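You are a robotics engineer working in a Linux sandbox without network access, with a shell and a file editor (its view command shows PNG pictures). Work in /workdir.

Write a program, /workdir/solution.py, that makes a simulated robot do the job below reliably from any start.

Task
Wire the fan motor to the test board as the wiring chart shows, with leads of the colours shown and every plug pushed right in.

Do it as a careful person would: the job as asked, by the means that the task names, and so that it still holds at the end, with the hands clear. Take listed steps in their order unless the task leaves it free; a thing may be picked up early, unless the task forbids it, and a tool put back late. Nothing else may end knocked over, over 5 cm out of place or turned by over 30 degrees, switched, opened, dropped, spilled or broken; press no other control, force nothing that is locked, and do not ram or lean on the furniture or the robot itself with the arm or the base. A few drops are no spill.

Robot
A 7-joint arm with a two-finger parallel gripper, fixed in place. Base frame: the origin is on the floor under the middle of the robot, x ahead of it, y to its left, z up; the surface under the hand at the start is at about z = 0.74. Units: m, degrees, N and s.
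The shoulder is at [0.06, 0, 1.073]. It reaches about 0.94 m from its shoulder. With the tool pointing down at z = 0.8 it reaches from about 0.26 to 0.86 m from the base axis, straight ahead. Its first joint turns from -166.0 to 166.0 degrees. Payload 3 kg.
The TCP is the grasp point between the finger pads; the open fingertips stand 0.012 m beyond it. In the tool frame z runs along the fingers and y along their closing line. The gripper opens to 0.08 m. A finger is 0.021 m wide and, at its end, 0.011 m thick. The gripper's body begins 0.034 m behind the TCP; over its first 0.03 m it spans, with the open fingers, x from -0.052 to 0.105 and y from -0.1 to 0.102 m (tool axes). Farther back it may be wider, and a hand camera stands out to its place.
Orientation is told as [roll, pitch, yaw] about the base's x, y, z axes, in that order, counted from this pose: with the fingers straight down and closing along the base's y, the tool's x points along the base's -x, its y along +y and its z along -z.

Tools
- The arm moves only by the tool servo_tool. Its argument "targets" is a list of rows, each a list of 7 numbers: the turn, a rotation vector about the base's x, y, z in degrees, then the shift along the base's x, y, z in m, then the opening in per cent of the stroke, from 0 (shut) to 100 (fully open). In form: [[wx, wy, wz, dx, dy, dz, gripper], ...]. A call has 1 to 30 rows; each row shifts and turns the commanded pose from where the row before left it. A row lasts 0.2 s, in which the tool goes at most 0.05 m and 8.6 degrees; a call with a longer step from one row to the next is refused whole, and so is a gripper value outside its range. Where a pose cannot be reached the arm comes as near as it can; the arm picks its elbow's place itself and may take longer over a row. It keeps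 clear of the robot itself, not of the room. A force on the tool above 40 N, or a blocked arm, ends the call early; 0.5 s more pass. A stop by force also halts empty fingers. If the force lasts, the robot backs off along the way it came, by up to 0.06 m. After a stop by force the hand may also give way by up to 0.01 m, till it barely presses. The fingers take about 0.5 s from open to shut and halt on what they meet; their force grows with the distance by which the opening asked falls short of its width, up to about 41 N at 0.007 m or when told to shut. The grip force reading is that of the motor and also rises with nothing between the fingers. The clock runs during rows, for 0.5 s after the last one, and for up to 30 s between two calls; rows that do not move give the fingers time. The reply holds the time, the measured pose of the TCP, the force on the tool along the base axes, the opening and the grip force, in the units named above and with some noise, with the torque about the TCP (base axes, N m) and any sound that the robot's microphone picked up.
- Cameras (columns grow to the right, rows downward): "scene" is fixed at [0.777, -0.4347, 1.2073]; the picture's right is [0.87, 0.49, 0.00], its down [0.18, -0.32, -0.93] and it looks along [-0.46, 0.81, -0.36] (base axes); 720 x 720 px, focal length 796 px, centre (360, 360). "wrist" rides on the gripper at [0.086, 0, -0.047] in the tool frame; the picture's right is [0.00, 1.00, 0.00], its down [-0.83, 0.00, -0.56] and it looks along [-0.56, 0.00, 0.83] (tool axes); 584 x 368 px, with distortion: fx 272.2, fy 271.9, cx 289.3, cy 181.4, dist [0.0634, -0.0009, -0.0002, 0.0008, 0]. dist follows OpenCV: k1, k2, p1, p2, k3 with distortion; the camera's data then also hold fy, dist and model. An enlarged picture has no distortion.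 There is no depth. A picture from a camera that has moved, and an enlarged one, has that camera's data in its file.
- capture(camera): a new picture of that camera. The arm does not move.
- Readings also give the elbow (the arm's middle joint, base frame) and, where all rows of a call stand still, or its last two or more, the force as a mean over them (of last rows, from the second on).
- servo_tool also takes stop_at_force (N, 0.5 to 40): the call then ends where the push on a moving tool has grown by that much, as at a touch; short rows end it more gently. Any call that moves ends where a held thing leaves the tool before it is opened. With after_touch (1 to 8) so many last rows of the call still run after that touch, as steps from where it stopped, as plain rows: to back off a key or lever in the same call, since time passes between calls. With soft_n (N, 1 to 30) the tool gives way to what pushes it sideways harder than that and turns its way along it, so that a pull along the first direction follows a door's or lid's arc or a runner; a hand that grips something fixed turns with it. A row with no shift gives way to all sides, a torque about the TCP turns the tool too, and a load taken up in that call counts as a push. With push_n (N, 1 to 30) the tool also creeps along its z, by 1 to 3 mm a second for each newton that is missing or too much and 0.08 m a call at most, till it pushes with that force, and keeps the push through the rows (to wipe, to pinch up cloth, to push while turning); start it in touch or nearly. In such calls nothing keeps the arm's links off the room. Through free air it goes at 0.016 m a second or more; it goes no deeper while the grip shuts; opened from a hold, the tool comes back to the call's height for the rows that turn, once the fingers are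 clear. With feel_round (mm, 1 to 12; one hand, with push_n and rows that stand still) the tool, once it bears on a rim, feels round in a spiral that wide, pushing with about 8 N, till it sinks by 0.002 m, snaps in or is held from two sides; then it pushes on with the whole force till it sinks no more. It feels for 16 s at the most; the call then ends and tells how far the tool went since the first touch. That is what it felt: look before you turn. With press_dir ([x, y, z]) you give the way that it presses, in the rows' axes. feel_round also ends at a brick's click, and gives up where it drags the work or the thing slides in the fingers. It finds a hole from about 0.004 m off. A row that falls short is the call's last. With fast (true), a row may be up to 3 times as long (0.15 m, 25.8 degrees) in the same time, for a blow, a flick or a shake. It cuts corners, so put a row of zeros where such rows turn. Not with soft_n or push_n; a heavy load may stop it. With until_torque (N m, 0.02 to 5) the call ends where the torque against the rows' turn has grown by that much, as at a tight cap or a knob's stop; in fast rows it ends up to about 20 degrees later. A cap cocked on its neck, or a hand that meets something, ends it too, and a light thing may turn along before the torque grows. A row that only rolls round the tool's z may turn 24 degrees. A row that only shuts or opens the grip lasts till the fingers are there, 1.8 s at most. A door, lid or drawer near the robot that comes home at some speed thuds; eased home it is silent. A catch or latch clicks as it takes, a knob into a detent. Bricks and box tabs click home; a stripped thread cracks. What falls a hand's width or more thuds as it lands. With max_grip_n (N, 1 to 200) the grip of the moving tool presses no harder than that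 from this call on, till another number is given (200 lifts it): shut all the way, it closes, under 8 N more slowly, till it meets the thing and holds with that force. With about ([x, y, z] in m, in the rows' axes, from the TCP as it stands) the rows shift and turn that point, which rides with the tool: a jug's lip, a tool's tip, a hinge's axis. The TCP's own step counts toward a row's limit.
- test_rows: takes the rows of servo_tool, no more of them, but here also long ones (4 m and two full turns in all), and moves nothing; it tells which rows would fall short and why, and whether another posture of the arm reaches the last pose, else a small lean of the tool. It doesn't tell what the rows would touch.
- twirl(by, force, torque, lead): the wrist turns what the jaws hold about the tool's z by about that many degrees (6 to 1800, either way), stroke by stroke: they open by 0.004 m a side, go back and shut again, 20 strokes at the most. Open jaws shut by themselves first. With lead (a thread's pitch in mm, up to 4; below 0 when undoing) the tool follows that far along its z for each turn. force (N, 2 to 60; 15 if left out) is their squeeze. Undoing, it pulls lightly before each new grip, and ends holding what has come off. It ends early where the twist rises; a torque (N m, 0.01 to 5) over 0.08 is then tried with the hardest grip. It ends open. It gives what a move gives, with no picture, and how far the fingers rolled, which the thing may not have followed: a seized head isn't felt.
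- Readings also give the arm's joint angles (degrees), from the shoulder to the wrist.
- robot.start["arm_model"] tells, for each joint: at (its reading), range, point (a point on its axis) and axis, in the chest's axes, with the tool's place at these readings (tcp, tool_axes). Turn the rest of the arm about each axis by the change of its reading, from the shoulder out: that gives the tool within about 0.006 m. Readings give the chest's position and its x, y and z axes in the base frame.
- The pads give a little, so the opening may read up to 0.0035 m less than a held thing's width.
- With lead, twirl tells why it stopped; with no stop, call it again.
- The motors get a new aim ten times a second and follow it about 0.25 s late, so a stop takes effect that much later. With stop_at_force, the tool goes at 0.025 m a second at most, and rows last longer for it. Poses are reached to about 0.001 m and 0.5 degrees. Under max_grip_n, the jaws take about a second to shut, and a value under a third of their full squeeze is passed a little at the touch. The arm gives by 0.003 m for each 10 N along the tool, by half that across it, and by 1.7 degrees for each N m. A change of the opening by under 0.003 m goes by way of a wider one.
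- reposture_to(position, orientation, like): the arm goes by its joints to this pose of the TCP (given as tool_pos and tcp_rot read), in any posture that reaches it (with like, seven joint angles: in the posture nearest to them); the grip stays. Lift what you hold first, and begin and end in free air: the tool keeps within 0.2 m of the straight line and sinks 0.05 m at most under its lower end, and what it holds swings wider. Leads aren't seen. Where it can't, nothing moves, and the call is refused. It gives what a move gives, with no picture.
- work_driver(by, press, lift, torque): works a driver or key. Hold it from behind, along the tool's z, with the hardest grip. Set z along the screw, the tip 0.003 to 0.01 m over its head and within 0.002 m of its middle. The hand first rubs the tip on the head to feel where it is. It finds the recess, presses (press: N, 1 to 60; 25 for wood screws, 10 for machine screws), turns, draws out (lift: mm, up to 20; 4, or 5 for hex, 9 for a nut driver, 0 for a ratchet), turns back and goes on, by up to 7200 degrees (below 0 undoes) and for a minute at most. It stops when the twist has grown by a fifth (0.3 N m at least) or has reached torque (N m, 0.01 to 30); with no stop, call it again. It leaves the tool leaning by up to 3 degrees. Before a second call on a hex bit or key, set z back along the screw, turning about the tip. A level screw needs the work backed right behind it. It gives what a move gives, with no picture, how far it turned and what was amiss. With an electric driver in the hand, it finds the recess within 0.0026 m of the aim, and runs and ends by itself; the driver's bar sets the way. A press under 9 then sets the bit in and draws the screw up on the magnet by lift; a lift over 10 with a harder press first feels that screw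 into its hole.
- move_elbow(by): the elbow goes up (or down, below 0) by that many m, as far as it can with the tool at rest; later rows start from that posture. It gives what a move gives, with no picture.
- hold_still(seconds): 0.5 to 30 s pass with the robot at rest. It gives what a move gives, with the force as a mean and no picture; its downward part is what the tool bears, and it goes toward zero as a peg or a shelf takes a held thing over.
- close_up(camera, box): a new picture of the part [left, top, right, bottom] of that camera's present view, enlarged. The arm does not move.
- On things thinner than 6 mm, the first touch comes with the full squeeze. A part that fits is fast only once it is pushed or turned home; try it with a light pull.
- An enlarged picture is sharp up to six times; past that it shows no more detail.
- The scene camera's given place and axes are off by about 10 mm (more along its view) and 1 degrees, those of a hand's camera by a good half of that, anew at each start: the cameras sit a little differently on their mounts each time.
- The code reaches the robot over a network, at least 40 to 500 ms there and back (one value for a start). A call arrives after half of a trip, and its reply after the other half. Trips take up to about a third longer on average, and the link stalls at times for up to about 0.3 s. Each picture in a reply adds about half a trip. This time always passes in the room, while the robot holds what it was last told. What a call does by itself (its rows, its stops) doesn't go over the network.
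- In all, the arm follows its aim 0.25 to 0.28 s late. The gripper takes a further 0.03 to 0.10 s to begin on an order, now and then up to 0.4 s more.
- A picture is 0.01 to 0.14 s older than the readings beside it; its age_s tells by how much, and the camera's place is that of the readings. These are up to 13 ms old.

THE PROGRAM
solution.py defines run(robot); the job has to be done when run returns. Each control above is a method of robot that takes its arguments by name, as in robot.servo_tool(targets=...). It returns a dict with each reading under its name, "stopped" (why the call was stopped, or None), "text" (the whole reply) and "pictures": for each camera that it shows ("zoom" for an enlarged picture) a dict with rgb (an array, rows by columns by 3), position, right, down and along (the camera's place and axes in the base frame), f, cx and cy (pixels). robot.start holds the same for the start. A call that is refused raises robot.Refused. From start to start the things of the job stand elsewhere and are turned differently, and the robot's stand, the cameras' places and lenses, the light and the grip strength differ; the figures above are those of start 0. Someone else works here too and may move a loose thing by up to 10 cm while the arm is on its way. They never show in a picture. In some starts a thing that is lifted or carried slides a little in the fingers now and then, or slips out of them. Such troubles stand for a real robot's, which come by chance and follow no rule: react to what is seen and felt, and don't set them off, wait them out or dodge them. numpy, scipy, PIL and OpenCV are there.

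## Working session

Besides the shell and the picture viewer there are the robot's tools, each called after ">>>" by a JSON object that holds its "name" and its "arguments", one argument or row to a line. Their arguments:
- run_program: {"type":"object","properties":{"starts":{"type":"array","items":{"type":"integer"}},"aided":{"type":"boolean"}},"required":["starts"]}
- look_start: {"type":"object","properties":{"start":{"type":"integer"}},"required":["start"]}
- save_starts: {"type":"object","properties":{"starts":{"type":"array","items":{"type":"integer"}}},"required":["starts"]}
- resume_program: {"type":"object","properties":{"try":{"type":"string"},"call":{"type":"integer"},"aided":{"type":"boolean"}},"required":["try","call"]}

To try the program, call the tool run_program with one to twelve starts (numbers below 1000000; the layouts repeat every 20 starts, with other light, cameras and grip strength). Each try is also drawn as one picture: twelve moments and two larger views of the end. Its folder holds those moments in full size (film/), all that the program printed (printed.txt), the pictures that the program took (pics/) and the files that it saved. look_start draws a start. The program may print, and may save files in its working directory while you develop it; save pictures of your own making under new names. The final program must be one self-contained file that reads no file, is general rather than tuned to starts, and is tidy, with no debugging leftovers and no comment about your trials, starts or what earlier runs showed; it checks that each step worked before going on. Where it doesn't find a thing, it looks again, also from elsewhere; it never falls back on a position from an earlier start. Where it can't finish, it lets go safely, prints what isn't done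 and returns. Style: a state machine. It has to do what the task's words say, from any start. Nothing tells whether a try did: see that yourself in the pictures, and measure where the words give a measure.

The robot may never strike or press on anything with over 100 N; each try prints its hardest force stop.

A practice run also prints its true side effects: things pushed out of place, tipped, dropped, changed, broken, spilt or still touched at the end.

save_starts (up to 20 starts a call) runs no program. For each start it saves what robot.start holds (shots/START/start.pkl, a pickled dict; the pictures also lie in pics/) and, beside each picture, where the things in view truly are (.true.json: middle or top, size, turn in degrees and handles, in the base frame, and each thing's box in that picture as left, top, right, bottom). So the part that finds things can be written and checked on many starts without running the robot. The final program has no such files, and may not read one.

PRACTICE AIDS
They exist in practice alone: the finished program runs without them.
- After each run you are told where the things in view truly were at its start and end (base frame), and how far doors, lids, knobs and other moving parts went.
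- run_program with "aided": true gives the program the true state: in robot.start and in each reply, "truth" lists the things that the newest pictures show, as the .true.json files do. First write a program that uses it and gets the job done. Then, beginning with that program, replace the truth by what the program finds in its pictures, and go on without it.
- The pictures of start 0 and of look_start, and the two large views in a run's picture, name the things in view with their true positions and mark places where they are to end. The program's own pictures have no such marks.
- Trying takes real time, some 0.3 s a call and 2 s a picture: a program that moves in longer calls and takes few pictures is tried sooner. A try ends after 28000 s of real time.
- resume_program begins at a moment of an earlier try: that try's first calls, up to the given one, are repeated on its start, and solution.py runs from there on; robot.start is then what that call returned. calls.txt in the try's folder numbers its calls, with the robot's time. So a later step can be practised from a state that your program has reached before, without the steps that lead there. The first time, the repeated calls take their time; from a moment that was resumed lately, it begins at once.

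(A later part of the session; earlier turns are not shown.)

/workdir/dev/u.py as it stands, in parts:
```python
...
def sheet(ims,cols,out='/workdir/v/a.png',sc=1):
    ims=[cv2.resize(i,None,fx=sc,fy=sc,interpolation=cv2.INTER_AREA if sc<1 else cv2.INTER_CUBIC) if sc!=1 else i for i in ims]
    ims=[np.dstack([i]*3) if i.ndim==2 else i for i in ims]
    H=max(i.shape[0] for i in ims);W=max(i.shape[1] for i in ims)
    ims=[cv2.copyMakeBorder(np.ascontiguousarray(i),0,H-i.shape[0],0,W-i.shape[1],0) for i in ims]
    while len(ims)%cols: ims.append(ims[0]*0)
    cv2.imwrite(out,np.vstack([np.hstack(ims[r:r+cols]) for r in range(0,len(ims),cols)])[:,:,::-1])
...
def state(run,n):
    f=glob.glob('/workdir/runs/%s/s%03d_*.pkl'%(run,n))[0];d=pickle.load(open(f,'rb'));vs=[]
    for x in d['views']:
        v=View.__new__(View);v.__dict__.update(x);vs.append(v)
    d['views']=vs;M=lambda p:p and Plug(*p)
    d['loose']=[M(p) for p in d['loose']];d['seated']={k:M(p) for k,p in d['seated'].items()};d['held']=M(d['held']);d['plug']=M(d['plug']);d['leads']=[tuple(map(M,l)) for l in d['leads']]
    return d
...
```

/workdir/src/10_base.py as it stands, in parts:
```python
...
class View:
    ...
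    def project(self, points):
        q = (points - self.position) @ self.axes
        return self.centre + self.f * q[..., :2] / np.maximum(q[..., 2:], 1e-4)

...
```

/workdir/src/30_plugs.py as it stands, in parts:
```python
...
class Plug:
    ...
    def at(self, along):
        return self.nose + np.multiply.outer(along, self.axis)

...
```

```bash
cd /workdir; cat src/20_board.py src/30_plugs.py src/40_cables.py; cat dev/hook.py dev/sm.py dev/lg.sh dev/u.py dev/o2.py
```

```text
# ---------------------------------------------------------------- the sockets

def find_discs(view):
    """Pixel centres and widths of the dark oval spots in a picture."""
    grey = cv2.GaussianBlur(view.rgb.astype(np.float32).mean(2), (0, 0), 0.6)
    size = int(view.f * 0.13) | 1
    paper = cv2.morphologyEx(grey, cv2.MORPH_CLOSE, np.ones((size, size), np.uint8))
    dark = ndimage.binary_fill_holes(grey < 0.62 * paper)
    labels, _ = ndimage.label(dark)
    discs = []
    for index, (rows, cols) in enumerate(ndimage.find_objects(labels), 1):
        if min(rows.start, cols.start) < 3 or rows.stop > grey.shape[0] - 3 or cols.stop > grey.shape[1] - 3:
            continue
        window = np.s_[rows.start - 3:rows.stop + 3, cols.start - 3:cols.stop + 3]
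        spot = (labels[window] == index).astype(np.uint8)
        outline = max(cv2.findContours(spot, cv2.RETR_EXTERNAL, cv2.CHAIN_APPROX_NONE)[0], key=len)
        if not 12 <= len(outline) <= 3 * size:
            continue
        centre, widths, angle = cv2.fitEllipse(outline)
        if min(widths) < max(3.0, 0.35 * max(widths)):
            continue
        turn = cv2.getRotationMatrix2D((0, 0), angle, 1)[:, :2]
        radii = np.linalg.norm((outline[:, 0] - centre) @ turn.T / widths * 2, axis=1)
        if np.abs(radii - 1).max() * min(widths) / 2 > 0.8 + 0.02 * min(widths):
            continue
        kernel = np.ones((3, 3), np.uint8)
        grown = cv2.dilate(spot, kernel)
        light = np.median(grey[window][cv2.dilate(grown, kernel) > grown])
        deep = np.percentile(grey[window][spot > 0], 30)
        weight = np.clip((light - grey[window]) / max(light - deep, 1.0), 0, 1) * grown
        weight[cv2.erode(spot, kernel) > 0] = 1
        row, col = ndimage.center_of_mass(weight)
        discs.append((col + cols.start - 3, row + rows.start - 3, max(widths) + 1))
    return np.array(discs).reshape(-1, 3)


def socket_candidates(view):
    """Where the spots of a socket's size would be if they stood at a socket's height."""
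    discs = find_discs(view)
    points = view.on_level(discs[:, :2], SOCKET_HEIGHT)
    widths = discs[:, 2] * view.depth(points) / view.f
    return points[(widths > 0.7 * DISC_WIDTH) & (widths < 1.45 * DISC_WIDTH)]


def socket_rows(points, eye_place):
    """Unbroken rows of points at the sockets' pitch, longest first: (middle, facing, count)."""
    runs = []
        if abs(np.linalg.norm(b - a) / SOCKET_PITCH - 1) > 0.15:
            continue
        run = [a, b]
        while True:
            off = np.linalg.norm(points - run[-1] - (run[-1] - a) / (len(run) - 1), axis=1)
            if off.min() > 0.003:
                break
            run.append(points[off.argmin()])
        if len(run) >= 3:
            runs.append(np.array(run))
    rows, taken = [], np.full((1, 3), np.inf)
    for run in sorted(runs, key=len, reverse=True):
        if np.linalg.norm(run[:, None] - taken, axis=2).min() > 0.008:
            taken = np.vstack([taken, run])
            facing = np.cross(UP, np.polyfit(np.arange(len(run)), run, 1)[0])
            facing *= np.sign(facing @ (run[0] - eye_place))
            rows.append((run.mean(0), np.degrees(np.arctan2(facing[1], facing[0])), len(run)))
    return rows


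def socket_places(boxes):
    """Sockets 1 to 14, from x, y, z and yaw of the middle of each box's row."""
    places = []
    for (x, y, z, yaw), count in zip(boxes, BOX_SOCKETS):
        offsets = (np.arange(count) - (count - 1) / 2) * SOCKET_PITCH
        places.append(np.array([x, y, z]) + offsets[:, None] * heading(yaw - 90))
    return np.vstack(places)


def calibrate(views, boxes):
    """Fit the camera's mount and the two boxes to the sockets seen from many poses."""
    discs = [find_discs(view) for view in views]
    state = np.r_[np.zeros(6), np.ravel(boxes)]

    def predicted(values):
        places = socket_places(values[6:].reshape(2, 4))
        for view in views:
            view.set_mount(values[:6])
        return places, [view.project(places) for view in views]

    def misfit(values):
        pixels = predicted(values)[1]
        errors = [(pixels[v][s] - seen) * 280 / views[v].f for v, s, seen in matches]
        return np.r_[np.ravel(errors), values[:3] / 0.05, values[3:6] / 0.05]

    for reach in (0.016, 0.012, 0.005, 0.002):
        places, pixels = predicted(state)
        matches = []
        for v in range(len(views)):
            for s, place in enumerate(places):
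                scale = views[v].depth(place) / views[v].f
                off = np.linalg.norm(discs[v][:, :2] - pixels[v][s], axis=1) * scale
                off[np.abs(discs[v][:, 2] * scale / DISC_WIDTH - 1.1) > 0.35] = np.inf
                if len(off) and scale > 0 and off.min() < reach:
                    matches.append((v, s, discs[v][off.argmin(), :2]))
        if len(matches) < 12:
            raise Trouble("too few sockets were seen")
        scales = np.r_[np.full(6, 1e-3), [1e-3, 1e-3, 1e-3, 0.1] * 2]
        fit = least_squares(misfit, state, loss="cauchy", f_scale=40 * reach + 0.3, x_scale=scales)
        state = fit.x
    error = np.median(np.abs(fit.fun[:-6]))
    unsure = 0.2 * np.sqrt(np.diag(np.linalg.pinv(fit.jac.T @ fit.jac))[:3].max())
    if error > 0.3 or unsure > 0.0005 or len({s for _, s, _ in matches}) < sum(BOX_SOCKETS):
        raise Trouble("the sockets' pictures do not agree")
    return state[:6], state[6:].reshape(2, 4), (float(error), float(unsure), len(matches))


def look_wide(eye):
    return [eye.look(box) for box in ((0, 90, 320, 290), (264, 90, 584, 290))]


def rows_in(views):
    return socket_rows(np.vstack([socket_candidates(view) for view in views]), views[-1].position)


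def look_for_row(arm, eye):
    """Turn about the base, high over the bench, till a row of sockets shows."""
    position = arm.pose[0]
    first = now = np.degrees(np.arctan2(position[1], position[0]))
    for offset in (0, -35, 35, -70, 70, -110, 110):
        azimuth = np.clip(first + offset, -140, 140)
        arc = np.linspace(now, azimuth, int(abs(azimuth - now) / 15) + 2)[1:]
        arm.move(*[(0.38 * heading(a) + 0.30 * UP, attitude(a, -12)) for a in arc], rest=1)
        now = azimuth
        rows = rows_in(look_wide(eye))
        if rows and rows[0][2] >= 4:
            return rows[0]
    raise Trouble("the test board was not found")


def find_boxes(arm, eye):
    """Stand before the sockets and tell the board's row of ten from the motor's row of four."""
    middle, yaw, _ = look_for_row(arm, eye)
    left = heading(yaw + 90)
    middle = middle - np.clip(middle @ left, -0.15, 0.15) * left
    views = []
    for aside in (0.0, -0.1, 0.1, -0.2, 0.2):
        place = middle - 0.23 * heading(yaw) + aside * left + 0.25 * UP
        arm.move(pose_for_camera(place, attitude(yaw, -5)), rest=2)
        views += look_wide(eye)
        rows = [row for row in rows_in(views) if abs(wrap(row[1] - yaw)) < 20]
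        for board, motor in itertools.permutations(rows, 2):
            if (board[2], motor[2]) == BOX_SOCKETS and abs((board[0] - motor[0]) @ heading(yaw)) < 0.1:
                return views, np.array([[*board[0], board[1]], [*motor[0], motor[1]]])
    raise Trouble("not all the sockets were found")


def measure_board(arm, eye):
    """Find the sockets, calibrate the camera on them, and set the arm's frame at socket 1."""
    views, boxes = find_boxes(arm, eye)
    middle, yaw = socket_places(boxes).mean(0), boxes[0, 3]
    for left, turn, pitch, roll, back, over in ((0.10, -35, 0, 0, 0.16, 0.17), (0.12, 0, 0, 22, 0.14, 0.17),
                                                (0.00, 0, 14, 0, 0.10, 0.20), (-0.10, 0, 0, -22, 0.14, 0.17),
                                                (-0.08, 35, 0, 0, 0.16, 0.17), (-0.12, -30, 0, 0, 0.16, 0.16),
                                                (0.00, 0, -14, 0, 0.19, 0.13)):
        target = middle + left * heading(yaw + 90)
        place = target - back * heading(yaw + turn) + over * UP
        arm.move(pose_for_camera(place, attitude(yaw + turn, pitch, roll)), rest=3)
        views.append(eye.look())
    eye.mount, boxes, error = calibrate(views, boxes)
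    places = socket_places(boxes) + arm.frame.origin
    frame = Frame(places[0] - SOCKET_HEIGHT * UP, boxes[0, 3])
    arm.use_frame(frame)
    yaws = np.repeat(wrap(boxes[:, 3] - boxes[0, 3]), BOX_SOCKETS)
    return {n + 1: (frame.pose(place, np.eye(3))[0], yaws[n]) for n, place in enumerate(places)}


# ---------------------------------------------------------------- the plugs

class Plug:
    """A plug: nose is the middle of its body's front, and axis points along its pin."""

    def __init__(self, colour, nose, axis, score=1.0):
        self.colour, self.nose, self.axis, self.score = colour, nose, axis, score

    def at(self, along):
        return self.nose + np.multiply.outer(along, self.axis)

    @property
    def middle(self):
        return self.at(-BODY_LENGTH / 2)

    def hull(self):
        """Points that enclose the coloured part, with a margin."""
        side = unit(np.cross(UP, self.axis))
        ring = np.array([c * side + s * np.cross(self.axis, side) for c, s, _ in map(heading, range(0, 360, 45))])
        return np.vstack([self.at(along) + radius * ring for along, radius in
                          ((0.0015, 0.0078), (-BODY_LENGTH - 0.001, 0.0078), (-TAIL_LENGTH, 0.003))])

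    def distance(self, points):
        """From the axis of the body."""
        return np.linalg.norm(points - self.at(np.clip((points - self.nose) @ self.axis, -BODY_LENGTH, 0)), axis=-1)


def plug_outline(along, aside, slant=0.0):
    """One inside the coloured part of a plug and zero outside, seen at a slant to its axis."""
    bulge = slant * np.sqrt(np.maximum(PLUG_RADIUS ** 2 - aside ** 2, 0.0))
    radius = np.interp(along + bulge, [-TAIL_LENGTH, -BODY_LENGTH - 0.003, -BODY_LENGTH], [0.002, 0.004, 0.0066])
    return ramp(np.minimum(radius - np.abs(aside), bulge + 0.0005 - along), -0.001, 0.001)


def discount_tape(views):
    """Yellow stripes that are wider than a cable and run right across the bench are tape."""
    across = np.arange(-0.75, 0.2, 0.001)
    paint = sum(view.paint_at(np.dstack(np.meshgrid(np.linspace(-0.3, -0.02, 57), across, 0.0))) for view in views)
    tape = np.percentile(paint[..., 1] / np.maximum(paint[..., 3], 0.5), 40, axis=1) > 0.3
    tape = ndimage.binary_dilation(ndimage.binary_opening(tape, np.ones(8)), np.ones(7))
    for view in views:
        covered = np.interp(view.ground()[..., 1], across, tape, 0, 0) * view.paint[..., 1]
        view.paint -= covered[..., None] * np.float32([0, 1, 0, 0.65])


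def plug_guesses(views):
    """Rough poses where the pictures, laid flat at some height, show the outline of a plug."""
    cell, corner, cells = 0.002, np.array([-0.38, -0.72, 0.0]), (196, 450)
    yaws, levels = np.arange(0, 360, 15), (0.006, 0.014, 0.024, 0.035, 0.046, 0.057)
    offsets = np.dstack([*np.mgrid[-17:18, -17:18][::-1], np.zeros((35, 35))]) * cell
    kernels = []
    for yaw in yaws:
        along, aside = offsets @ heading(yaw) - BODY_LENGTH / 2, offsets @ heading(yaw + 90)
        window = (np.abs(aside) < 0.011) & (along > -0.044) & (along < 0.007)
        inside = plug_outline(along, aside) * window
        outside = (window - inside) * np.where((along > 0) | (along < -0.03), 2.0, 1.0)
        kernels.append(inside / inside.sum() - outside / outside.sum())
    scores, turns = np.zeros((2, len(levels), cells[1], cells[0], 3))
    for level, score, turn in zip(levels, scores, turns):
        maps = [view.homography(corner + level * UP, heading(0) * cell, heading(90) * cell) for view in views]
        flat = sum(cv2.warpPerspective(view.paint, h, cells, flags=cv2.INTER_LINEAR | cv2.WARP_INVERSE_MAP)
                   for view, h in zip(views, maps))
        flat = flat[..., :3] / np.maximum(flat[..., 3:], 1.5)
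        thick = np.nonzero(cv2.GaussianBlur(flat, (0, 0), 1.5) > 0.45)
        patches = np.lib.stride_tricks.sliding_window_view(np.pad(flat, ((17, 17), (17, 17), (0, 0))), (35, 35), (0, 1))
        fits = patches[thick].reshape(-1, 35 * 35) @ np.reshape(kernels, (len(yaws), -1)).T
        score[thick], turn[thick] = fits.max(1), yaws[fits.argmax(1)]
    peaks = np.argwhere((scores > 0.4) & (scores == ndimage.maximum_filter(scores, (3, 5, 5, 1))))
    for peak in sorted(map(tuple, peaks), key=lambda peak: -scores[peak])[:60]:
        level, row, col, colour = peak
        middle, axis = corner + [col * cell, row * cell, levels[level]], heading(turns[peak])
        yield Plug(COLOURS[colour], middle + axis * BODY_LENGTH / 2, axis)


def fit_plug(views, guess):
    """Move a plug till its outline matches in all the views; the score says how well."""
    along, aside = np.meshgrid(np.arange(-0.044, 0.009, 0.002), np.linspace(-0.01, 0.01, 17))
    index = COLOURS.index(guess.colour)
    views = [view for view in views if view.paint_at(guess.at(along[0]))[:, 3].mean() > 0.6]
    if len(views) < 2:
        return Plug(guess.colour, guess.nose, guess.axis, 0.0)

    def posed(values):
        axis = unit(heading(bearing(guess.axis) + values[3]) + np.tan(np.radians(values[4])) * UP)
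        return Plug(guess.colour, guess.middle + values[:3] / 1000 + axis * BODY_LENGTH / 2, axis)

    def compare(plug):
        for view in views:
            ray = unit(plug.middle - view.position)
            side = np.cross(plug.axis, ray)
            paint = view.paint_at(plug.at(along) + aside[..., None] * unit(side))
            weight = np.maximum(paint[..., 3] - np.delete(paint[..., :3], index, -1) @ (1.0, index == 2), paint[..., index])
            yield paint[..., index], plug_outline(along, aside, abs(plug.axis @ ray) / np.linalg.norm(side)), weight

    def misfit(values):
        errors = [seen - outline + (1 - weight) * (0.7 * outline + 0.15)
                  for seen, outline, weight in compare(posed(values))]
        return np.r_[np.ravel(errors), values[4] / 8]

    def slopes(values):
        return np.column_stack([(misfit(values + step) - misfit(values - step)) / (2 * step.sum())
                                for step in np.diag([0.5, 0.5, 0.7, 1.5, 2.0])])

    plug = posed(least_squares(misfit, np.zeros(5), slopes, x_scale=[1, 1, 1, 3, 3], ftol=1e-3, max_nfev=15).x)
    seen, outline, weight = map(np.array, zip(*compare(plug)))

    def filled(part):
        return ((seen + 0.05) * part).sum() / ((weight + 0.1) * part).sum()

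    body = [filled((outline > 0.9) & (side * aside > 0.002) & (end * (along + 0.013) > 0) & (along > -0.026))
            for side in (1, -1) for end in (1, -1)]
    ahead = filled((outline == 0) & (along > 0.002) & (np.abs(np.abs(aside) - 0.004) < 0.0016))
    neck = filled((outline == 0) & (along < -0.032) & (np.abs(aside) < PLUG_RADIUS + 0.001))
    plug.score = min(*body, filled((outline > 0.9) & (along < -0.03)) + 0.2) - (ahead + neck) / 2
    return plug


def find_plugs(views, known=()):
    """The plugs in the views besides the known ones. What one plug explains cannot count for another."""
    views = [view.without(known) for view in views]
    rest, plugs = views, []
    for guess in plug_guesses(views):
        body = sum(view.paint_at(guess.at(np.linspace(-0.022, -0.004, 7))).mean(0) for view in rest)
        if body[COLOURS.index(guess.colour)] > max(0.9, 0.5 * body[3]):
            plug = fit_plug(rest, guess)
            if plug.score > 0.25 and plug.middle[2] > 0.0025:
                plugs.append(plug)
                rest = [view.without([plug]) for view in rest]
    return sorted(plugs, key=lambda plug: -plug.score)


# ---------------------------------------------------------------- the cables

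def cable_points(views, low, high):
    """The points of a box that every view shows on a cable."""
    points = np.stack(np.meshgrid(*[np.arange(a, b, 0.002) for a, b in zip(low, high)]), -1).reshape(-1, 3)
    paints = np.array([view.paint_at(points) for view in views])
    total = paints.sum(0)
    bare = (paints[..., 3] - paints[..., :3].max(2)).sum(0)
    return points[(total[:, 3] > 1.8) & (bare < 0.2 * total[:, 3]) & (total[:, :3].max(1) > 0.55 * total[:, 3])]


def follow_cable(views, plug, length):
    """Grow smooth paths from a plug's tail along its colour; after each step yield the paths and their costs."""
    index = COLOURS.index(plug.colour)
    turns = np.radians(list(itertools.product(np.arange(-40, 41, 8), (-20, -8, 0, 8, 20))))
    paths, costs = plug.at(np.array([[CABLE_STEP, 0.0]]) - TAIL_LENGTH), np.zeros(1)
    for _ in range(round(length / CABLE_STEP)):
        ahead = (paths[:, -1] - paths[:, -2]) / CABLE_STEP
        yaw = np.arctan2(ahead[:, 1:2], ahead[:, :1]) + turns[:, 0]
        rise = np.clip(np.arcsin(ahead[:, 2:].clip(-1, 1)) + turns[:, 1], -1.2, 1.2)
        steps = CABLE_STEP * np.dstack([np.cos(yaw) * np.cos(rise), np.sin(yaw) * np.cos(rise), np.sin(rise)])
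        ends = paths[:, -1:] + steps
        paints = np.array([view.paint_at(ends) for view in views])
        total = paints.sum(0)
        bare = (paints[..., 3] - (paints[..., index] + paints[..., :3].max(-1)) / 2).sum(0)
        cost = costs[:, None] + (bare + 0.2) / (total[..., 3] + 0.5) + turns ** 2 @ (0.8, 1.5)
        cost += 2 * ends[..., 2].clip(0) + 0.4 * ramp(-ends[..., 2], 0.0, 0.005) + ramp(ends[..., 0], -0.004, 0.0)
        order = np.argsort(cost, axis=None)[:2500]
        cells = np.round(ends.reshape(-1, 3)[order] / 0.0025) @ (1e6, 1e3, 1) + 1e9 * np.round(np.cos(yaw.flat[order]))
        best = order[np.sort(np.unique(cells, return_index=True)[1])[:160]]
        paths = np.concatenate([paths[best // len(turns)], ends.reshape(-1, 1, 3)[best]], axis=1)
        costs = cost.flat[best]
        yield paths, costs


def joining_costs(views, plug, others):
    """For each other plug, the cost of the best path of a cable's length that leads into its tail."""
    best = np.full(len(others), np.inf)
    for paths, costs in follow_cable(views, plug, CABLE_LENGTH + 0.04):
        wrong_length = ((paths.shape[1] - 2) * CABLE_STEP - CABLE_LENGTH) / 0.02
        for k, other in enumerate(others):
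            off = np.linalg.norm(paths[:, -2:] - other.at(np.array([-CABLE_STEP, 0.0]) - TAIL_LENGTH), axis=2).mean(1)
            best[k] = min(best[k], (costs + (off / 0.004) ** 2).min() + wrong_length ** 2)
    return best


def pairings(items):
    if len(items) < 2:
        yield []
    for k in range(1, len(items)):
        for more in pairings(items[1:k] + items[k + 1:]):
            yield [(items[0], items[k]), *more]


def pair_up(views, plugs, before):
    """Which plugs of one colour share a cable: by the leads seen before, and by the cables where that leaves doubt."""
    def strayed(plug, old):
        return 3 * np.log1p(np.linalg.norm(plug.at(-TAIL_LENGTH) - old.at(-TAIL_LENGTH)) / 0.02)

    def unlikely(a, b):
        if before:
            return min(strayed(a, c) + strayed(b, d) for lead in before for c, d in (lead, lead[::-1]))
        apart = a.nose - b.nose
        return 2 * np.log1p(np.linalg.norm(apart) / 0.02) + np.log1p(abs(apart @ unit(a.axis + b.axis)) / 0.005)

    costs = np.array([[unlikely(a, b) for b in plugs] for a in plugs])
    ways = list(pairings(list(range(len(plugs)))))

    def total(way):
        return sum(costs[pair] for pair in way)

    ways.sort(key=total)
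    if len(ways) > 1 and (not before or total(ways[1]) - total(ways[0]) < 6):
        traced = np.array([joining_costs(views, plug, plugs) for plug in plugs])
        costs += np.minimum(traced, traced.T).clip(0, 22)
        ways.sort(key=total)
    return [(plugs[a], plugs[b]) for a, b in ways[0]]




# ---- development only
def _hook():
    import pickle, time, builtins
    np.set_printoptions(precision=4, suppress=True, linewidth=200)
    log = open('log.txt', 'w'); t0 = time.time(); ctx = {'n': 0}
    def say(*a):
        builtins.print(*a, file=log, flush=True)
    globals()['print'] = lambda *a: (say('!!', *a), builtins.print(*a) if isinstance(a[0], str) and len(a) == 1 else None)
    move = Arm.move
    def logged(self, *poses, **k):
        ok = move(self, *poses, **k); r = self.reply
        if ctx.get('loud'):
            e = Rotation.from_matrix(self.pose[1] @ TOOL_DOWN).as_euler('xyz', degrees=True)
            say('   t%.0f' % r['time'], 'p', (self.pose[0] * 1000).round(1), 'aim-p', ((self.aim[0] - self.pose[0]) * 1000).round(1), e.round(1), 'F', self.force.round(1), 'op', r['opening'], r['grasp_force'], r.get('heard', ''), (r['stopped'] or '')[:70])
        return ok
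    Arm.move = logged
    look = Eye.look
    def seen(self, *a):
        v = look(self, *a); ctx['views'].append(dict(v.__dict__)); return v
    Eye.look = seen
    def wrap_state(name):
        f = getattr(Job, name)
        def g(self):
            ctx['views'] = []; ctx['loud'] = name not in ('survey', 'find_board', 'find_neighbours'); ctx['n'] += 1
            say('== %d %s t=%.0f real=%.0f' % (ctx['n'], name, self.arm.reply['time'], time.time() - t0))
            try:
                return f(self)
            finally:
                P = lambda p: None if p is None else (p.colour, p.nose, p.axis, p.score)
                if name == 'survey':
                    say('   ', ' '.join('%s%.2f(%d,%d,%d;%d)' % (p.colour[0], p.score, *(p.middle * 1000), bearing(p.axis)) for p in self.loose))
                if name == 'choose' and self.grip:
                    gr = self.grip
                    say('   ', self.plug.colour, (self.plug.middle * 1000).round(), 'yaw %.0f' % bearing(self.plug.axis), '->', self.socket, 'cost %.2f gap %.3f' % (gr.cost, gr.gap), Rotation.from_matrix(gr.pose[1] @ TOOL_DOWN).as_euler('xyz', degrees=True).round(), (gr.pose[0] * 1000).round(1), 'entry', gr.entry and ((gr.entry[0] - gr.pose[0]) * 1000).round())
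                if ctx['views'] and name != 'find_board':
                    pickle.dump(dict(origin=self.arm.frame.origin, axes=self.arm.frame.axes, sockets=self.sockets, views=ctx['views'], standing=self.standing, loose=[P(p) for p in self.loose], seated={k: P(p) for k, p in self.seated.items()}, leads=[[P(p) for p in l] for l in self.leads], held=P(self.held), plug=P(self.plug), socket=self.socket, mount=self.eye.mount, wires=self.wires), open('s%03d_%s.pkl' % (ctx['n'], name), 'wb'))
        setattr(Job, name, g)
    for name in STATES:
        if hasattr(Job, name): wrap_state(name)
STATES = 'find_board read_chart find_neighbours survey choose approach take carry insert push_home release finish shift press check_hold put_down unplug'.split()
_hook()
import sys,re
for r in sys.argv[1:]:
    print('#####',r);L=open(r+'/log.txt').read().split('\n');out=''
    for i,l in enumerate(L):
        if l.startswith('== ') and ' choose' in l and i+1<len(L):
            if out:print(out)
            out=l.split()[1]+' '+l.split()[3]+' '+re.sub(r'\s+',' ',L[i+1]).replace('[ ','[').replace('. ',' ').replace('.]',']').replace(' entry None','')[:120]
        elif l.startswith('!! depth'):out+=' d%.1f%s'%(1000*float(l.split()[2]),'S' if 'snap' in l else '')
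        elif l.startswith('!! again'):pass
        elif l.startswith('!!'):out+=' | '+l[3:60]
    print(out)
#!/bin/bash
# lg.sh run from to
awk -v a=$2 -v b=$3 '/^== /{n=$2} n>=a&&n<=b' /workdir/runs/$1/log.txt | sed 's/stopped in row/STOP/; s/: the force on the tool changed.*//; s/  */ /g; s/\[ /[/g' | cut -c1-${4:-170}
import sys,json,glob,pickle,os,cv2,numpy as np
np.set_printoptions(precision=4,suppress=True,linewidth=200)
def load_src(*skip):
    g={'__name__':'sol'}
    for f in sorted(glob.glob('/workdir/src/*.py')):
        exec(compile(open(f).read(),f,'exec'),g)
    return g
globals().update({k:v for k,v in load_src().items() if not k.startswith('__')})
def pic(f):
    d=json.load(open(f[:-4]+'.json'));d={k:(np.array(v) if isinstance(v,list) else v) for k,v in d.items()}
    d['rgb']=cv2.imread(f)[:,:,::-1].copy();return d
def board_of(run):
    for l in open(run+'/printed.txt'):
        if l.startswith('board ['):
            import re;o,y,m=re.match(r"board (\[.*?\]) (\S+) (\[.*?\])",l).groups();o,y,m=eval(o),eval(y),eval(m);return Frame(o,y),np.array(m)
def view(f,fr=None,m=None):
    if fr is None:
        b=board_of(os.path.dirname(os.path.dirname(f)));fr,m=b if b else (Frame(),np.zeros(6))
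    return View(pic(f),fr,m)
def sheet(ims,cols,out='/workdir/v/a.png',sc=1):
    ims=[cv2.resize(i,None,fx=sc,fy=sc,interpolation=cv2.INTER_AREA if sc<1 else cv2.INTER_CUBIC) if sc!=1 else i for i in ims]
    ims=[np.dstack([i]*3) if i.ndim==2 else i for i in ims]
    H=max(i.shape[0] for i in ims);W=max(i.shape[1] for i in ims)
    ims=[cv2.copyMakeBorder(np.ascontiguousarray(i),0,H-i.shape[0],0,W-i.shape[1],0) for i in ims]
    while len(ims)%cols: ims.append(ims[0]*0)
    cv2.imwrite(out,np.vstack([np.hstack(ims[r:r+cols]) for r in range(0,len(ims),cols)])[:,:,::-1])
def data(run):
    d=pickle.load(open(run+'/data.pkl','rb'));vs=[]
    for x in d['views']:
        v=View.__new__(View);v.__dict__.update(x);vs.append(v)
    d['views']=vs;return d
def truth_plugs(n,d):
    out={}
    for cam in ('scene','wrist'):
        for t in json.load(open('/workdir/shots/%d/pics/000_%s.true.json'%(n%20,cam)))['things']:
            if t['name'].endswith(' plug'):
                p=d['axes'].T@(np.array(t['centre'])-d['origin']);yaw=wrap(90+t['yaw']-np.degrees(np.arctan2(d['axes'][1,0],d['axes'][0,0])))
                out[tuple(t['centre'])]=(t['name'].split()[0],p,yaw)
    return list(out.values())
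def state(run,n):
    f=glob.glob('/workdir/runs/%s/s%03d_*.pkl'%(run,n))[0];d=pickle.load(open(f,'rb'));vs=[]
    for x in d['views']:
        v=View.__new__(View);v.__dict__.update(x);vs.append(v)
    d['views']=vs;M=lambda p:p and Plug(*p)
    d['loose']=[M(p) for p in d['loose']];d['seated']={k:M(p) for k,p in d['seated'].items()};d['held']=M(d['held']);d['plug']=M(d['plug']);d['leads']=[tuple(map(M,l)) for l in d['leads']]
    return d
def topx(P):return np.round(np.stack([(.22-P[...,1])/.00125,(.03-P[...,0])/.00125],-1)).astype(np.int32)
def dots(im,P,zmax=.08):
    P=P[np.argsort(P[:,2])];q=topx(P);ok=(q>=0).all(1)&(q[:,0]<im.shape[1])&(q[:,1]<im.shape[0])
    if ok.any():im[q[ok,1],q[ok,0]]=cv2.applyColorMap((P[ok,2]/zmax*255).clip(0,255).astype(np.uint8)[:,None],cv2.COLORMAP_JET)[:,0,::-1]
    return im
from u import *
def ortho(v,z,x0=0.03,x1=-0.36,y0=0.22,y1=-0.76,s=0.00125):
    H=v.homography(np.array([x0,y0,z]),np.array([0,-s,0]),np.array([-s,0,0]))
    n=(int((y0-y1)/s),int((x0-x1)/s))
    im=cv2.warpPerspective(v.rgb,H,n,flags=cv2.INTER_LINEAR|cv2.WARP_INVERSE_MAP)
    ok=np.ones(v.rgb.shape[:2],np.uint8);ok[275:]=0
    m=cv2.warpPerspective(ok,H,n,flags=cv2.INTER_NEAREST|cv2.WARP_INVERSE_MAP)
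    Y=y0-s*np.arange(n[0])[None];X=x0-s*np.arange(n[1])[:,None]
    w=m/(1e-3+(Y-v.position[1])**2+0*X)**4
    return im,w
def mosaic(vs,z=0.004,**k):
    o=[ortho(v,z,**k) for v in vs]
    return (sum(i*w[...,None] for i,w in o)/(1e-9+sum(w for i,w in o))[...,None]).astype(np.uint8)
if __name__=='__main__':
  ims=[]
  for r in ['008_start%d'%i for i in range(12,20)]:
    im=mosaic(data('../runs/'+r)['views'][:7])
    cv2.putText(im,r,(3,14),0,.5,(255,0,255),1);ims.append(im)
  sheet(ims,2)
```

View /workdir/start0/pics/000_scene.png

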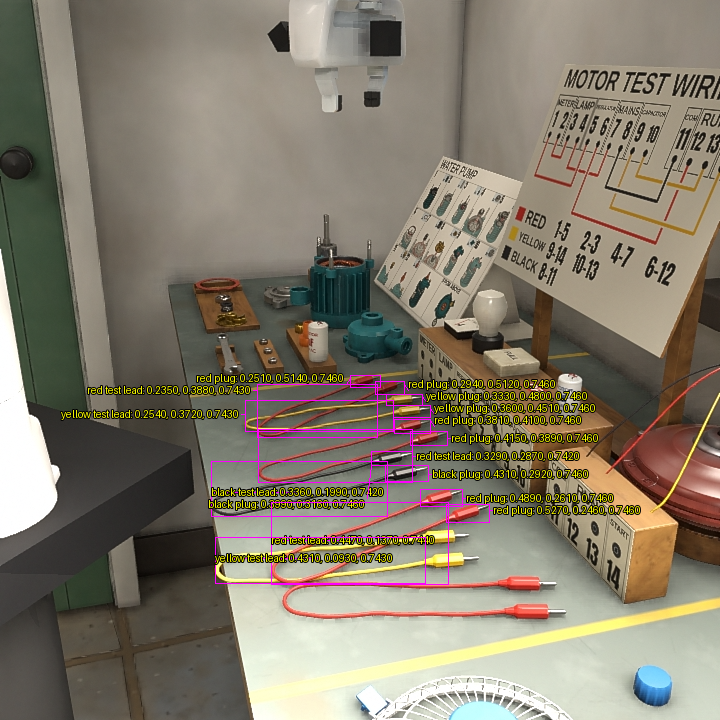

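```bash
cd /workdir; python3 dev/sm.py runs/009_start0 runs/009_start10 runs/009_start3 runs/009_start15; dev/lg.sh 009_start10 52 56; dev/lg.sh 009_start3 108 112
```

```text
##### runs/009_start0
4 t=58  yellow [-132 -445 7] yaw -8 -> 13 cost 0.00 gap 0.024 [0 -6 -8] [-135.6 -444.7 14.9] d-4.2 d-0.7S
12 t=111  yellow [-125 -405 7] yaw -11 -> 10 cost 0.30 gap 0.024 [0 -6 -11] [-128.7 -404.6 17.2] d-16.3 d-4.0 d-0.7S
20 t=166  black [-118 -269 5] yaw 8 -> 11 cost 0.00 gap 0.024 [0 -6 8] [-121.7 -269.2 14 ] d-3.4 d-0.5S
28 t=214  black [-121 -228 5] yaw 38 -> 8 cost 1.25 gap 0.024 [-0 -6 38] [-124.3 -230.3 17.2] entry [5 -8 8] | the fingers did not get down to the plug
32 t=243  black [-121 -227 4] yaw 40 -> 8 cost 1.39 gap 0.024 [0 -6 40] [-123.7 -229.9 17.2] entry [7 -10 8] d-16.0 d-16.2 d-4.9 d0.5S
40 t=303  red [-70 -150 6] yaw 13 -> 5 cost 0.00 gap 0.024 [0 -6 13] [-73.2 -151 14 ] d-5.2 d-0.5S
48 t=353  red [-60 -189 6] yaw 14 -> 1 cost 0.13 gap 0.024 [0 -11 14] [-64.2 -190.1 14.8] d-4.7 d-0.6S
56 t=401  red [-99 -332 6] yaw 15 -> 7 cost 0.74 gap 0.024 [0 -6 15] [-102.1 -332.9 14.2] entry [-3 5 13] d-4.8 d-0.5S
64 t=454  red [-81 -370 6] yaw 19 -> 4 cost 0.01 gap 0.024 [-0 -6 19] [-84.2 -371.2 14 ] d-4.6 d-1.6S
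72 t=501  red [-47 -548 6] yaw -25 -> 12 cost 1.30 gap 0.031 [0 -16 -9] [-52.2 -546.6 15.5] d-5.7 d-2.7S
80 t=546  red [-47 -548 6] yaw -25 -> 12 cost 1.30 gap 0.031 [0 -16 -9] [-52.2 -546.6 15.5]
##### runs/009_start10
4 t=62  red [-91 -166 6] yaw -12 -> 5 cost 0.00 gap 0.024 [0 -6 -12] [-94.2 -165.8 14 ] d-3.8 d-0.5S
12 t=119  red [-100 -206 6] yaw -12 -> 1 cost 0.00 gap 0.024 [-0 -6 -12] [-102.9 -205.2 14.4] d-16.1 d-17.4 d-17.5 d-17.6 d-17.6 d-17.5 d-4.4 d-1.0S
20 t=196  red [-119 -326 6] yaw 5 -> 7 cost 0.00 gap 0.024 [0 -6 5] [-122.8 -325.9 14 ] d-5.3 d-0.5S
28 t=248  red [-114 -367 6] yaw -30 -> 4 cost 0.03 gap 0.024 [0 -6 -30] [-116.6 -365.3 14 ] d-4.8 d-0.6S
36 t=300  yellow [-126 -453 6] yaw 3 -> 13 cost 0.00 gap 0.024 [-0 -6 3] [-129.3 -453.6 14.1] d-4.4 d-1.0S
44 t=353  yellow [-128 -413 6] yaw 3 -> 10 cost 0.00 gap 0.024 [0 -6 3] [-131 -413.7 14 ] d-5.0 d-0.4S
52 t=405  black [-57 -249 6] yaw -12 -> 8 cost 0.00 gap 0.024 [-0 -6 -12] [-60.7 -247.9 14 ] | the fingers did not get down to the plug
56 t=434  black [-58 -248 6] yaw -12 -> 8 cost 0.00 gap 0.024 [0 -6 -12] [-60.9 -247.8 14 ] | the fingers did not get down to the plug
60 t=465  black [-57 -248 5] yaw -11 -> 8 cost 0.00 gap 0.024 [0 -6 -11] [-60 -247.7 14 ] | the fingers did not get down to the plug
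64 t=496  black [-57 -248 6] yaw -11 -> 8 cost 0.00 gap 0.024 [0 -6 -11] [-60.1 -247.8 14 ] d-3.7 d0.8S
72 t=546  black [-65 -288 5] yaw -7 -> 11 cost 0.00 gap 0.024 [-0 -2 -7] [-67.5 -288.1 13.4] d-16.6 d-16.8 d-9.8 d-4.7
80 t=610  red [-68 -506 6] yaw 3 -> 12 cost 0.30 gap 0.020 [0 -6 3] [-71.6 -506.3 14.2] d-4.7 d-1.1S
88 t=661  red [-65 -546 5] yaw 1 -> 6 cost 0.00 gap 0.024 [-0 -6 1] [-68.8 -546.1 14 ] d-4.0 d0.1S
96 t=716  yellow [-88 -119 6] yaw -10 -> 9 cost 1.34 gap 0.024 [-0 -6 -10] [-91.3 -118.5 14 ] entry [2 21 12] d-6.2 d-1.1S
104 t=776  yellow [-80 -80 6] yaw -10 -> 14 cost 0.20 gap 0.027 [0 -6 -18] [-83.5 -79 14 ] d-15.8 d-17.5 d-17.3 d-17.7 d-17.6 d-16.5 d-17.7
##### runs/009_start3
4 t=57  red [-61 -168 6] yaw -3 -> 2 cost 0.00 gap 0.024 [-0 -6 -3] [-64.4 -167.3 14 ] d-3.2 d0.1S
12 t=112  red [-63 -208 6] yaw -21 -> 3 cost 0.01 gap 0.024 [0 -6 -21] [-65.7 -206.6 14 ] d-3.5 d-0.5S
20 t=161  red [-56 -325 6] yaw -15 -> 7 cost 0.00 gap 0.024 [0 -6 -15] [-59.4 -324.1 14 ] d-4.2 d-0.4S
28 t=210  red [-66 -363 6] yaw -16 -> 4 cost 0.00 gap 0.024 [-0 -6 -16] [-69.5 -362.6 14 ] d-4.1 d-0.0S
36 t=257  yellow [-140 -445 5] yaw 15 -> 13 cost 0.00 gap 0.024 [0 -6 15] [-142.8 -446.3 14 ] d-3.9 d-0.7S
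44 t=303  yellow [-152 -404 5] yaw -2 -> 10 cost 0.00 gap 0.024 [0 -6 -2] [-155 -404 14] d-5.2 d-1.5S
52 t=352  black [-63 -243 5] yaw -4 -> 8 cost 0.00 gap 0.024 [0 -6 -4] [-66.7 -242.5 14 ] d-3.5 d-0.2S
60 t=401  black [-66 -283 5] yaw -0 -> 11 cost 0.00 gap 0.024 [0 -6 -0] [-69.3 -283.3 14 ] d-3.2 d-0.6S
68 t=448  red [-131 -503 6] yaw -39 -> 12 cost 0.39 gap 0.024 [-0 -6 -39] [-134.4 -500.5 17.2] d-4.1 d-0.6S
76 t=496  red [-139 -546 5] yaw -12 -> 6 cost 0.00 gap 0.024 [0 -6 -12] [-142.3 -545.2 14 ] d-4.4 d-0.5S
84 t=547  yellow [-111 -132 5] yaw -0 -> 9 cost 1.30 gap 0.024 [0 -6 -0] [-114.5 -131.9 14 ] entry [-10 12 12] d-4.2 d-1.2S
92 t=600  yellow [-108 -92 5] yaw 25 -> 14 cost 0.69 gap 0.024 [0 -6 25] [-111.2 -93.5 14 ] entry [0 -3 12] d-4.2 d-0.8S
100 t=650  red [-63 -10 7] yaw 9 -> 1 cost 0.00 gap 0.024 [0 -6 9] [-66.2 -11 14.6] d-16.4 d-16.8 d-16.6 d-16.6 d-16.7 d-16.5 d-9.3 d-3.6
108 t=727  red [-56 -51 7] yaw 10 -> 5 cost 1.72 gap 0.024 [0 -11 10] [-60.2 -51.3 15.3] entry [5 -5 12] | the fingers did not get down to the plug
112 t=756  red [-55 -51 6] yaw 12 -> 5 cost 1.51 gap 0.024 [-0 -11 12] [-59.5 -51.6 15.2] entry [2 -6 12] | the fingers did not get down to the plug
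116 t=785  red [-55 -51 7] yaw 13 -> 5 cost 1.51 gap 0.024 [0 -11 13] [-59.4 -51.7 15.3] entry [2 -6 12] | the fingers did not get down to the plug
120 t=815  red [-55 -51 7] yaw 13 -> 5 cost 1.79 gap 0.027 [-0 -6 5] [-58.5 -51.6 14.6] entry [2 -6 12] | the fingers did not get down to the plug
124 t=844  red [-55 -51 6] yaw 13 -> 5 cost 1.78 gap 0.027 [-0 -6 5] [-58.3 -51.7 14.4] entry [2 -6 12] | the fingers did not get down to the plug
128 t=872  red [-55 -51 6] yaw 14 -> 5 cost 1.92 gap 0.027 [-0 -11 6] [-59 -51.7 15.1] entry [4 -6 12] | the fingers did not get down to the plug
132 t=903  red [-55 -51 6] yaw 13 -> 5 cost 1.79 gap 0.027 [0 -6 5] [-58 -51.8 14.4] entry [2 -6 13] | the fingers did not get down to the plug
136 t=934  red [-55 -51 6] yaw 14 -> 5 cost 1.78 gap 0.027 [0 -6 6] [-58.1 -51.8 14.4] entry [2 -6 12] | the fingers did not get down to the plug
140 t=963  red [-54 -51 6] yaw 14 -> 5 cost 1.91 gap 0.027 [0 -11 6] [-58.6 -51.8 14.9] entry [1 -6 13] | the fingers did not get down to the plug
144 t=993  red [-55 -51 6] yaw 14 -> 5 cost 1.78 gap 0.027 [-0 -6 6] [-57.9 -51.9 14.4] entry [2 -6 12] | the fingers did not get down to the plug
148 t=1024  red [-55 -51 7] yaw 14 -> 5 cost 1.79 gap 0.027 [0 -6 6] [-58 -51.9 14.6] entry [2 -6 13] | the fingers did not get down to the plug
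152 t=1056  red [-54 -51 6] yaw 14 -> 5 cost 1.93 gap 0.027 [-0 -11 6] [-58.2 -51.8 15.1] entry [1 -6 12] | the fingers did not get down to the plug
156 t=1086  red [-54 -51 6] yaw 15 -> 5 cost 1.94 gap 0.027 [0 -11 7] [-58.1 -52 14.9] entry [1 -6 12] | the fingers did not get down to the plug
##### runs/009_start15
4 t=50  red [-52 -153 6] yaw -4 -> 2 cost 0.00 gap 0.024 [0 -6 -4] [-55.3 -152.8 14 ] d-3.3 d0.2S
12 t=96  red [-54 -193 6] yaw -12 -> 3 cost 0.00 gap 0.024 [0 -6 -12] [-57.6 -192.5 14 ] d-5.6 d-0.5S
20 t=138  red [-133 -332 6] yaw -14 -> 7 cost 0.00 gap 0.024 [0 -6 -14] [-136.6 -331.1 14 ] d-2.8 d0.1S
28 t=181  red [-142 -372 6] yaw -42 -> 4 cost 0.13 gap 0.024 [0 -6 -42] [-144.2 -369.5 14 ] d-4.2 d-0.5S
36 t=222  yellow [-50 -431 6] yaw 5 -> 13 cost 0.00 gap 0.024 [-0 -6 5] [-53.8 -431.7 14 ] d-4.0 d-0.9S
44 t=258  yellow [-54 -392 6] yaw 5 -> 10 cost 0.13 gap 0.024 [0 -11 5] [-57.7 -391.9 14.8] d-16.1 d-17.1 d-17.5 d-17.5 d-17.5 d-4.1 d-0.6S
52 t=315  black [-111 -244 5] yaw -4 -> 8 cost 0.00 gap 0.024 [0 -6 -4] [-114.4 -243.7 14 ] d-3.4 d-0.3S
60 t=354  black [-114 -285 6] yaw 2 -> 11 cost 0.00 gap 0.024 [-0 -6 2] [-117.1 -285.5 14 ] d-3.6 d-0.4S
68 t=394  red [-104 -501 6] yaw -16 -> 12 cost 0.00 gap 0.024 [0 -6 -16] [-107.7 -500.4 14.1] d-5.2 d-0.7S
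76 t=434  red [-115 -540 6] yaw -16 -> 6 cost 0.00 gap 0.024 [0 -6 -16] [-118.6 -538.8 14 ] d-3.5 d-0.3S
84 t=474  yellow [-124 -135 6] yaw -1 -> 9 cost 1.34 gap 0.024 [0 -6 -1] [-127.7 -134.5 14 ] entry [-1 21 12] d-4.2 d-0.8S
92 t=519  yellow [-122 -94 6] yaw 30 -> 14 cost 0.03 gap 0.024 [0 -6 30] [-124.8 -95.5 14 ] d-4.8 d-1.7S
100 t=561  red [-100 -28 6] yaw 14 -> 5 cost 3.43 gap 0.034 [-0 -6 -10] [-103.3 -28.2 17.2] entry [6 20 9] d-7.8 d-4.4S
108 t=603  red [-109 12 6] yaw 18 -> 1 cost 3.06 gap 0.034 [-0 -21 42] [-113.8 8.2 16.2] d-16.0 d-19.5 d-19.4 d-19.8 d-19.7 d-19.6 d-19.9
== 52 choose t=405 real=660
 black [-57. -249. 6.] yaw -12 -> 8 cost 0.00 gap 0.024 [-0. -6. -12.] [-60.7 -247.9 14. ] entry None
== 53 approach t=405 real=660
 t410 p [-59.4 -253.5 104.2] aim-p [-1.3 5.5 0.8] [-0.2 -5.9 -11.6] F [0.4 -0.4 -0.1] op 0.0802 0.0 
!! again 0.8653743877030912 [3.9731 -1.178 -5.7639]
== 54 take t=410 real=666
 t412 p [-62.5 -249. 76.4] aim-p [1.8 1. -1.4] [0.3 -5.8 -11.6] F [0. 0.1 -0.3] op 0.0237 0.0 
 t415 p [-59.9 -246.4 44.6] aim-p [0.4 -0.9 -0. ] [0.4 -5.9 -11.6] F [-1.4 0.4 2.3] op 0.0237 0.0 STOP 9
!! the fingers did not get down to the plug
== 55 survey t=415 real=672
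 r0.90(-56,15,6;-14) r0.89(-46,54,5;-13) r0.88(-65,-545,5;2) r0.83(-68,-505,6;2) y0.90(-80,-79,5;-10) y0.73(-87,-119,5;-9) b0.62(-66,-287,5;-11) b0.58(-57,-248,5;-11)
== 56 choose t=434 real=700
 black [-58. -248. 6.] yaw -12 -> 8 cost 0.00 gap 0.024 [0. -6. -12.] [-60.9 -247.8 14. ] entry None
== 108 choose t=727 real=1280
 red [-56. -51. 7.] yaw 10 -> 5 cost 1.72 gap 0.024 [0. -11. 10.] [-60.2 -51.3 15.3] entry [5. -5. 12.]
== 109 approach t=727 real=1281
 t735 p [-58. -56.5 105.4] aim-p [2.5 -0.1 -0.4] [-0.1 -11.1 10.4] F [0.2 0.7 0. ] op 0.0801 0.1 
!! again 0.906083505262028 [-3.0793 -0.9208 4.1161]
== 110 take t=735 real=1288
 t737 p [-56.8 -56. 76.3] aim-p [1.3 -0.6 -1.3] [-0.1 -10.7 10.4] F [0.3 0.1 -0.3] op 0.0001 23.2 
 t739 p [-54.5 -56.3 39.1] aim-p [-0.1 -0.7 0. ] [-0.1 -10.8 10.5] F [-0.8 -0.3 2.6] op 0.0001 23.2 STOP 10
!! the fingers did not get down to the plug
== 111 survey t=739 real=1296
 r0.65(-55,-50,6;12)
== 112 choose t=756 real=1326
 red [-55. -51. 6.] yaw 12 -> 5 cost 1.51 gap 0.024 [-0. -11. 12.] [-59.5 -51.6 15.2] entry [2. -6. 12.]
```

```bash
cd /workdir/dev; cat > /tmp/a.py <<'E'
from u import *
ims=[]
for r,n in (('009_start10',53),('009_start3',109),('009_start0',29),('009_start15',101)):
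    d=state(r,n);v=d['views'][0];im=v.rgb.copy()
    p=v.project(d['plug'].at(np.array([0,-.026])))
    for q in p: cv2.circle(im,tuple(np.round(q).astype(int)),2,(0,255,0),-1)
    ims.append(im)
sheet(ims,2,sc=1.3)
E
PYTHONPATH=. python3 /tmp/a.py; ls /workdir/runs/009_start3/film | head -20
```

```text
00_0s.png
01_39s.png
02_89s.png
03_135s.png
04_192s.png
05_270s.png
06_377s.png
07_519s.png
08_713s.png
09_837s.png
10_979s.png
11_1099s.pngTraceback (most recent call last):
  File "/tmp/a.py", line 1, in <module>
    from u import *
  File "/workdir/dev/u.py", line 1, in <module>
    import sys,json,glob,pickle,os,cv2,numpy as np
ModuleNotFoundError: No module named 'cv2'
```

View /workdir/v/a.png

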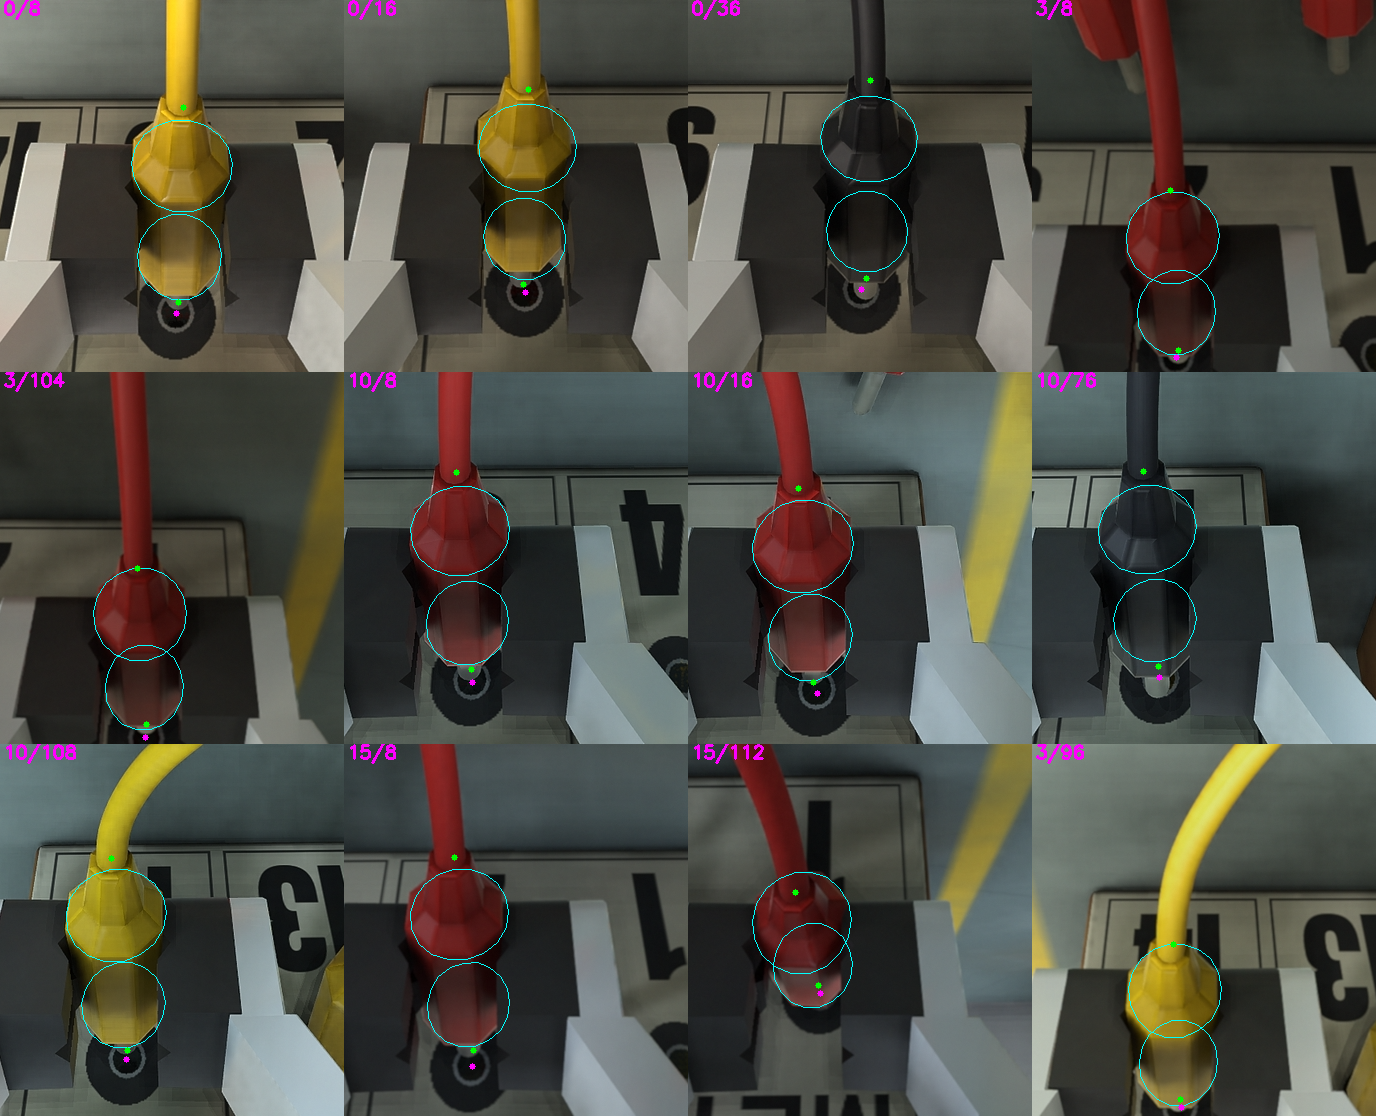

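```bash
cd /workdir/dev; echo $PYTHONPATH; cat > /workdir/dev/r <<'E'
#!/bin/bash
# run python from stdin with u.py available
cd /workdir/dev; exec python3 -
E
chmod +x r; ./r < /tmp/a.py
```

```text
(no output)
```

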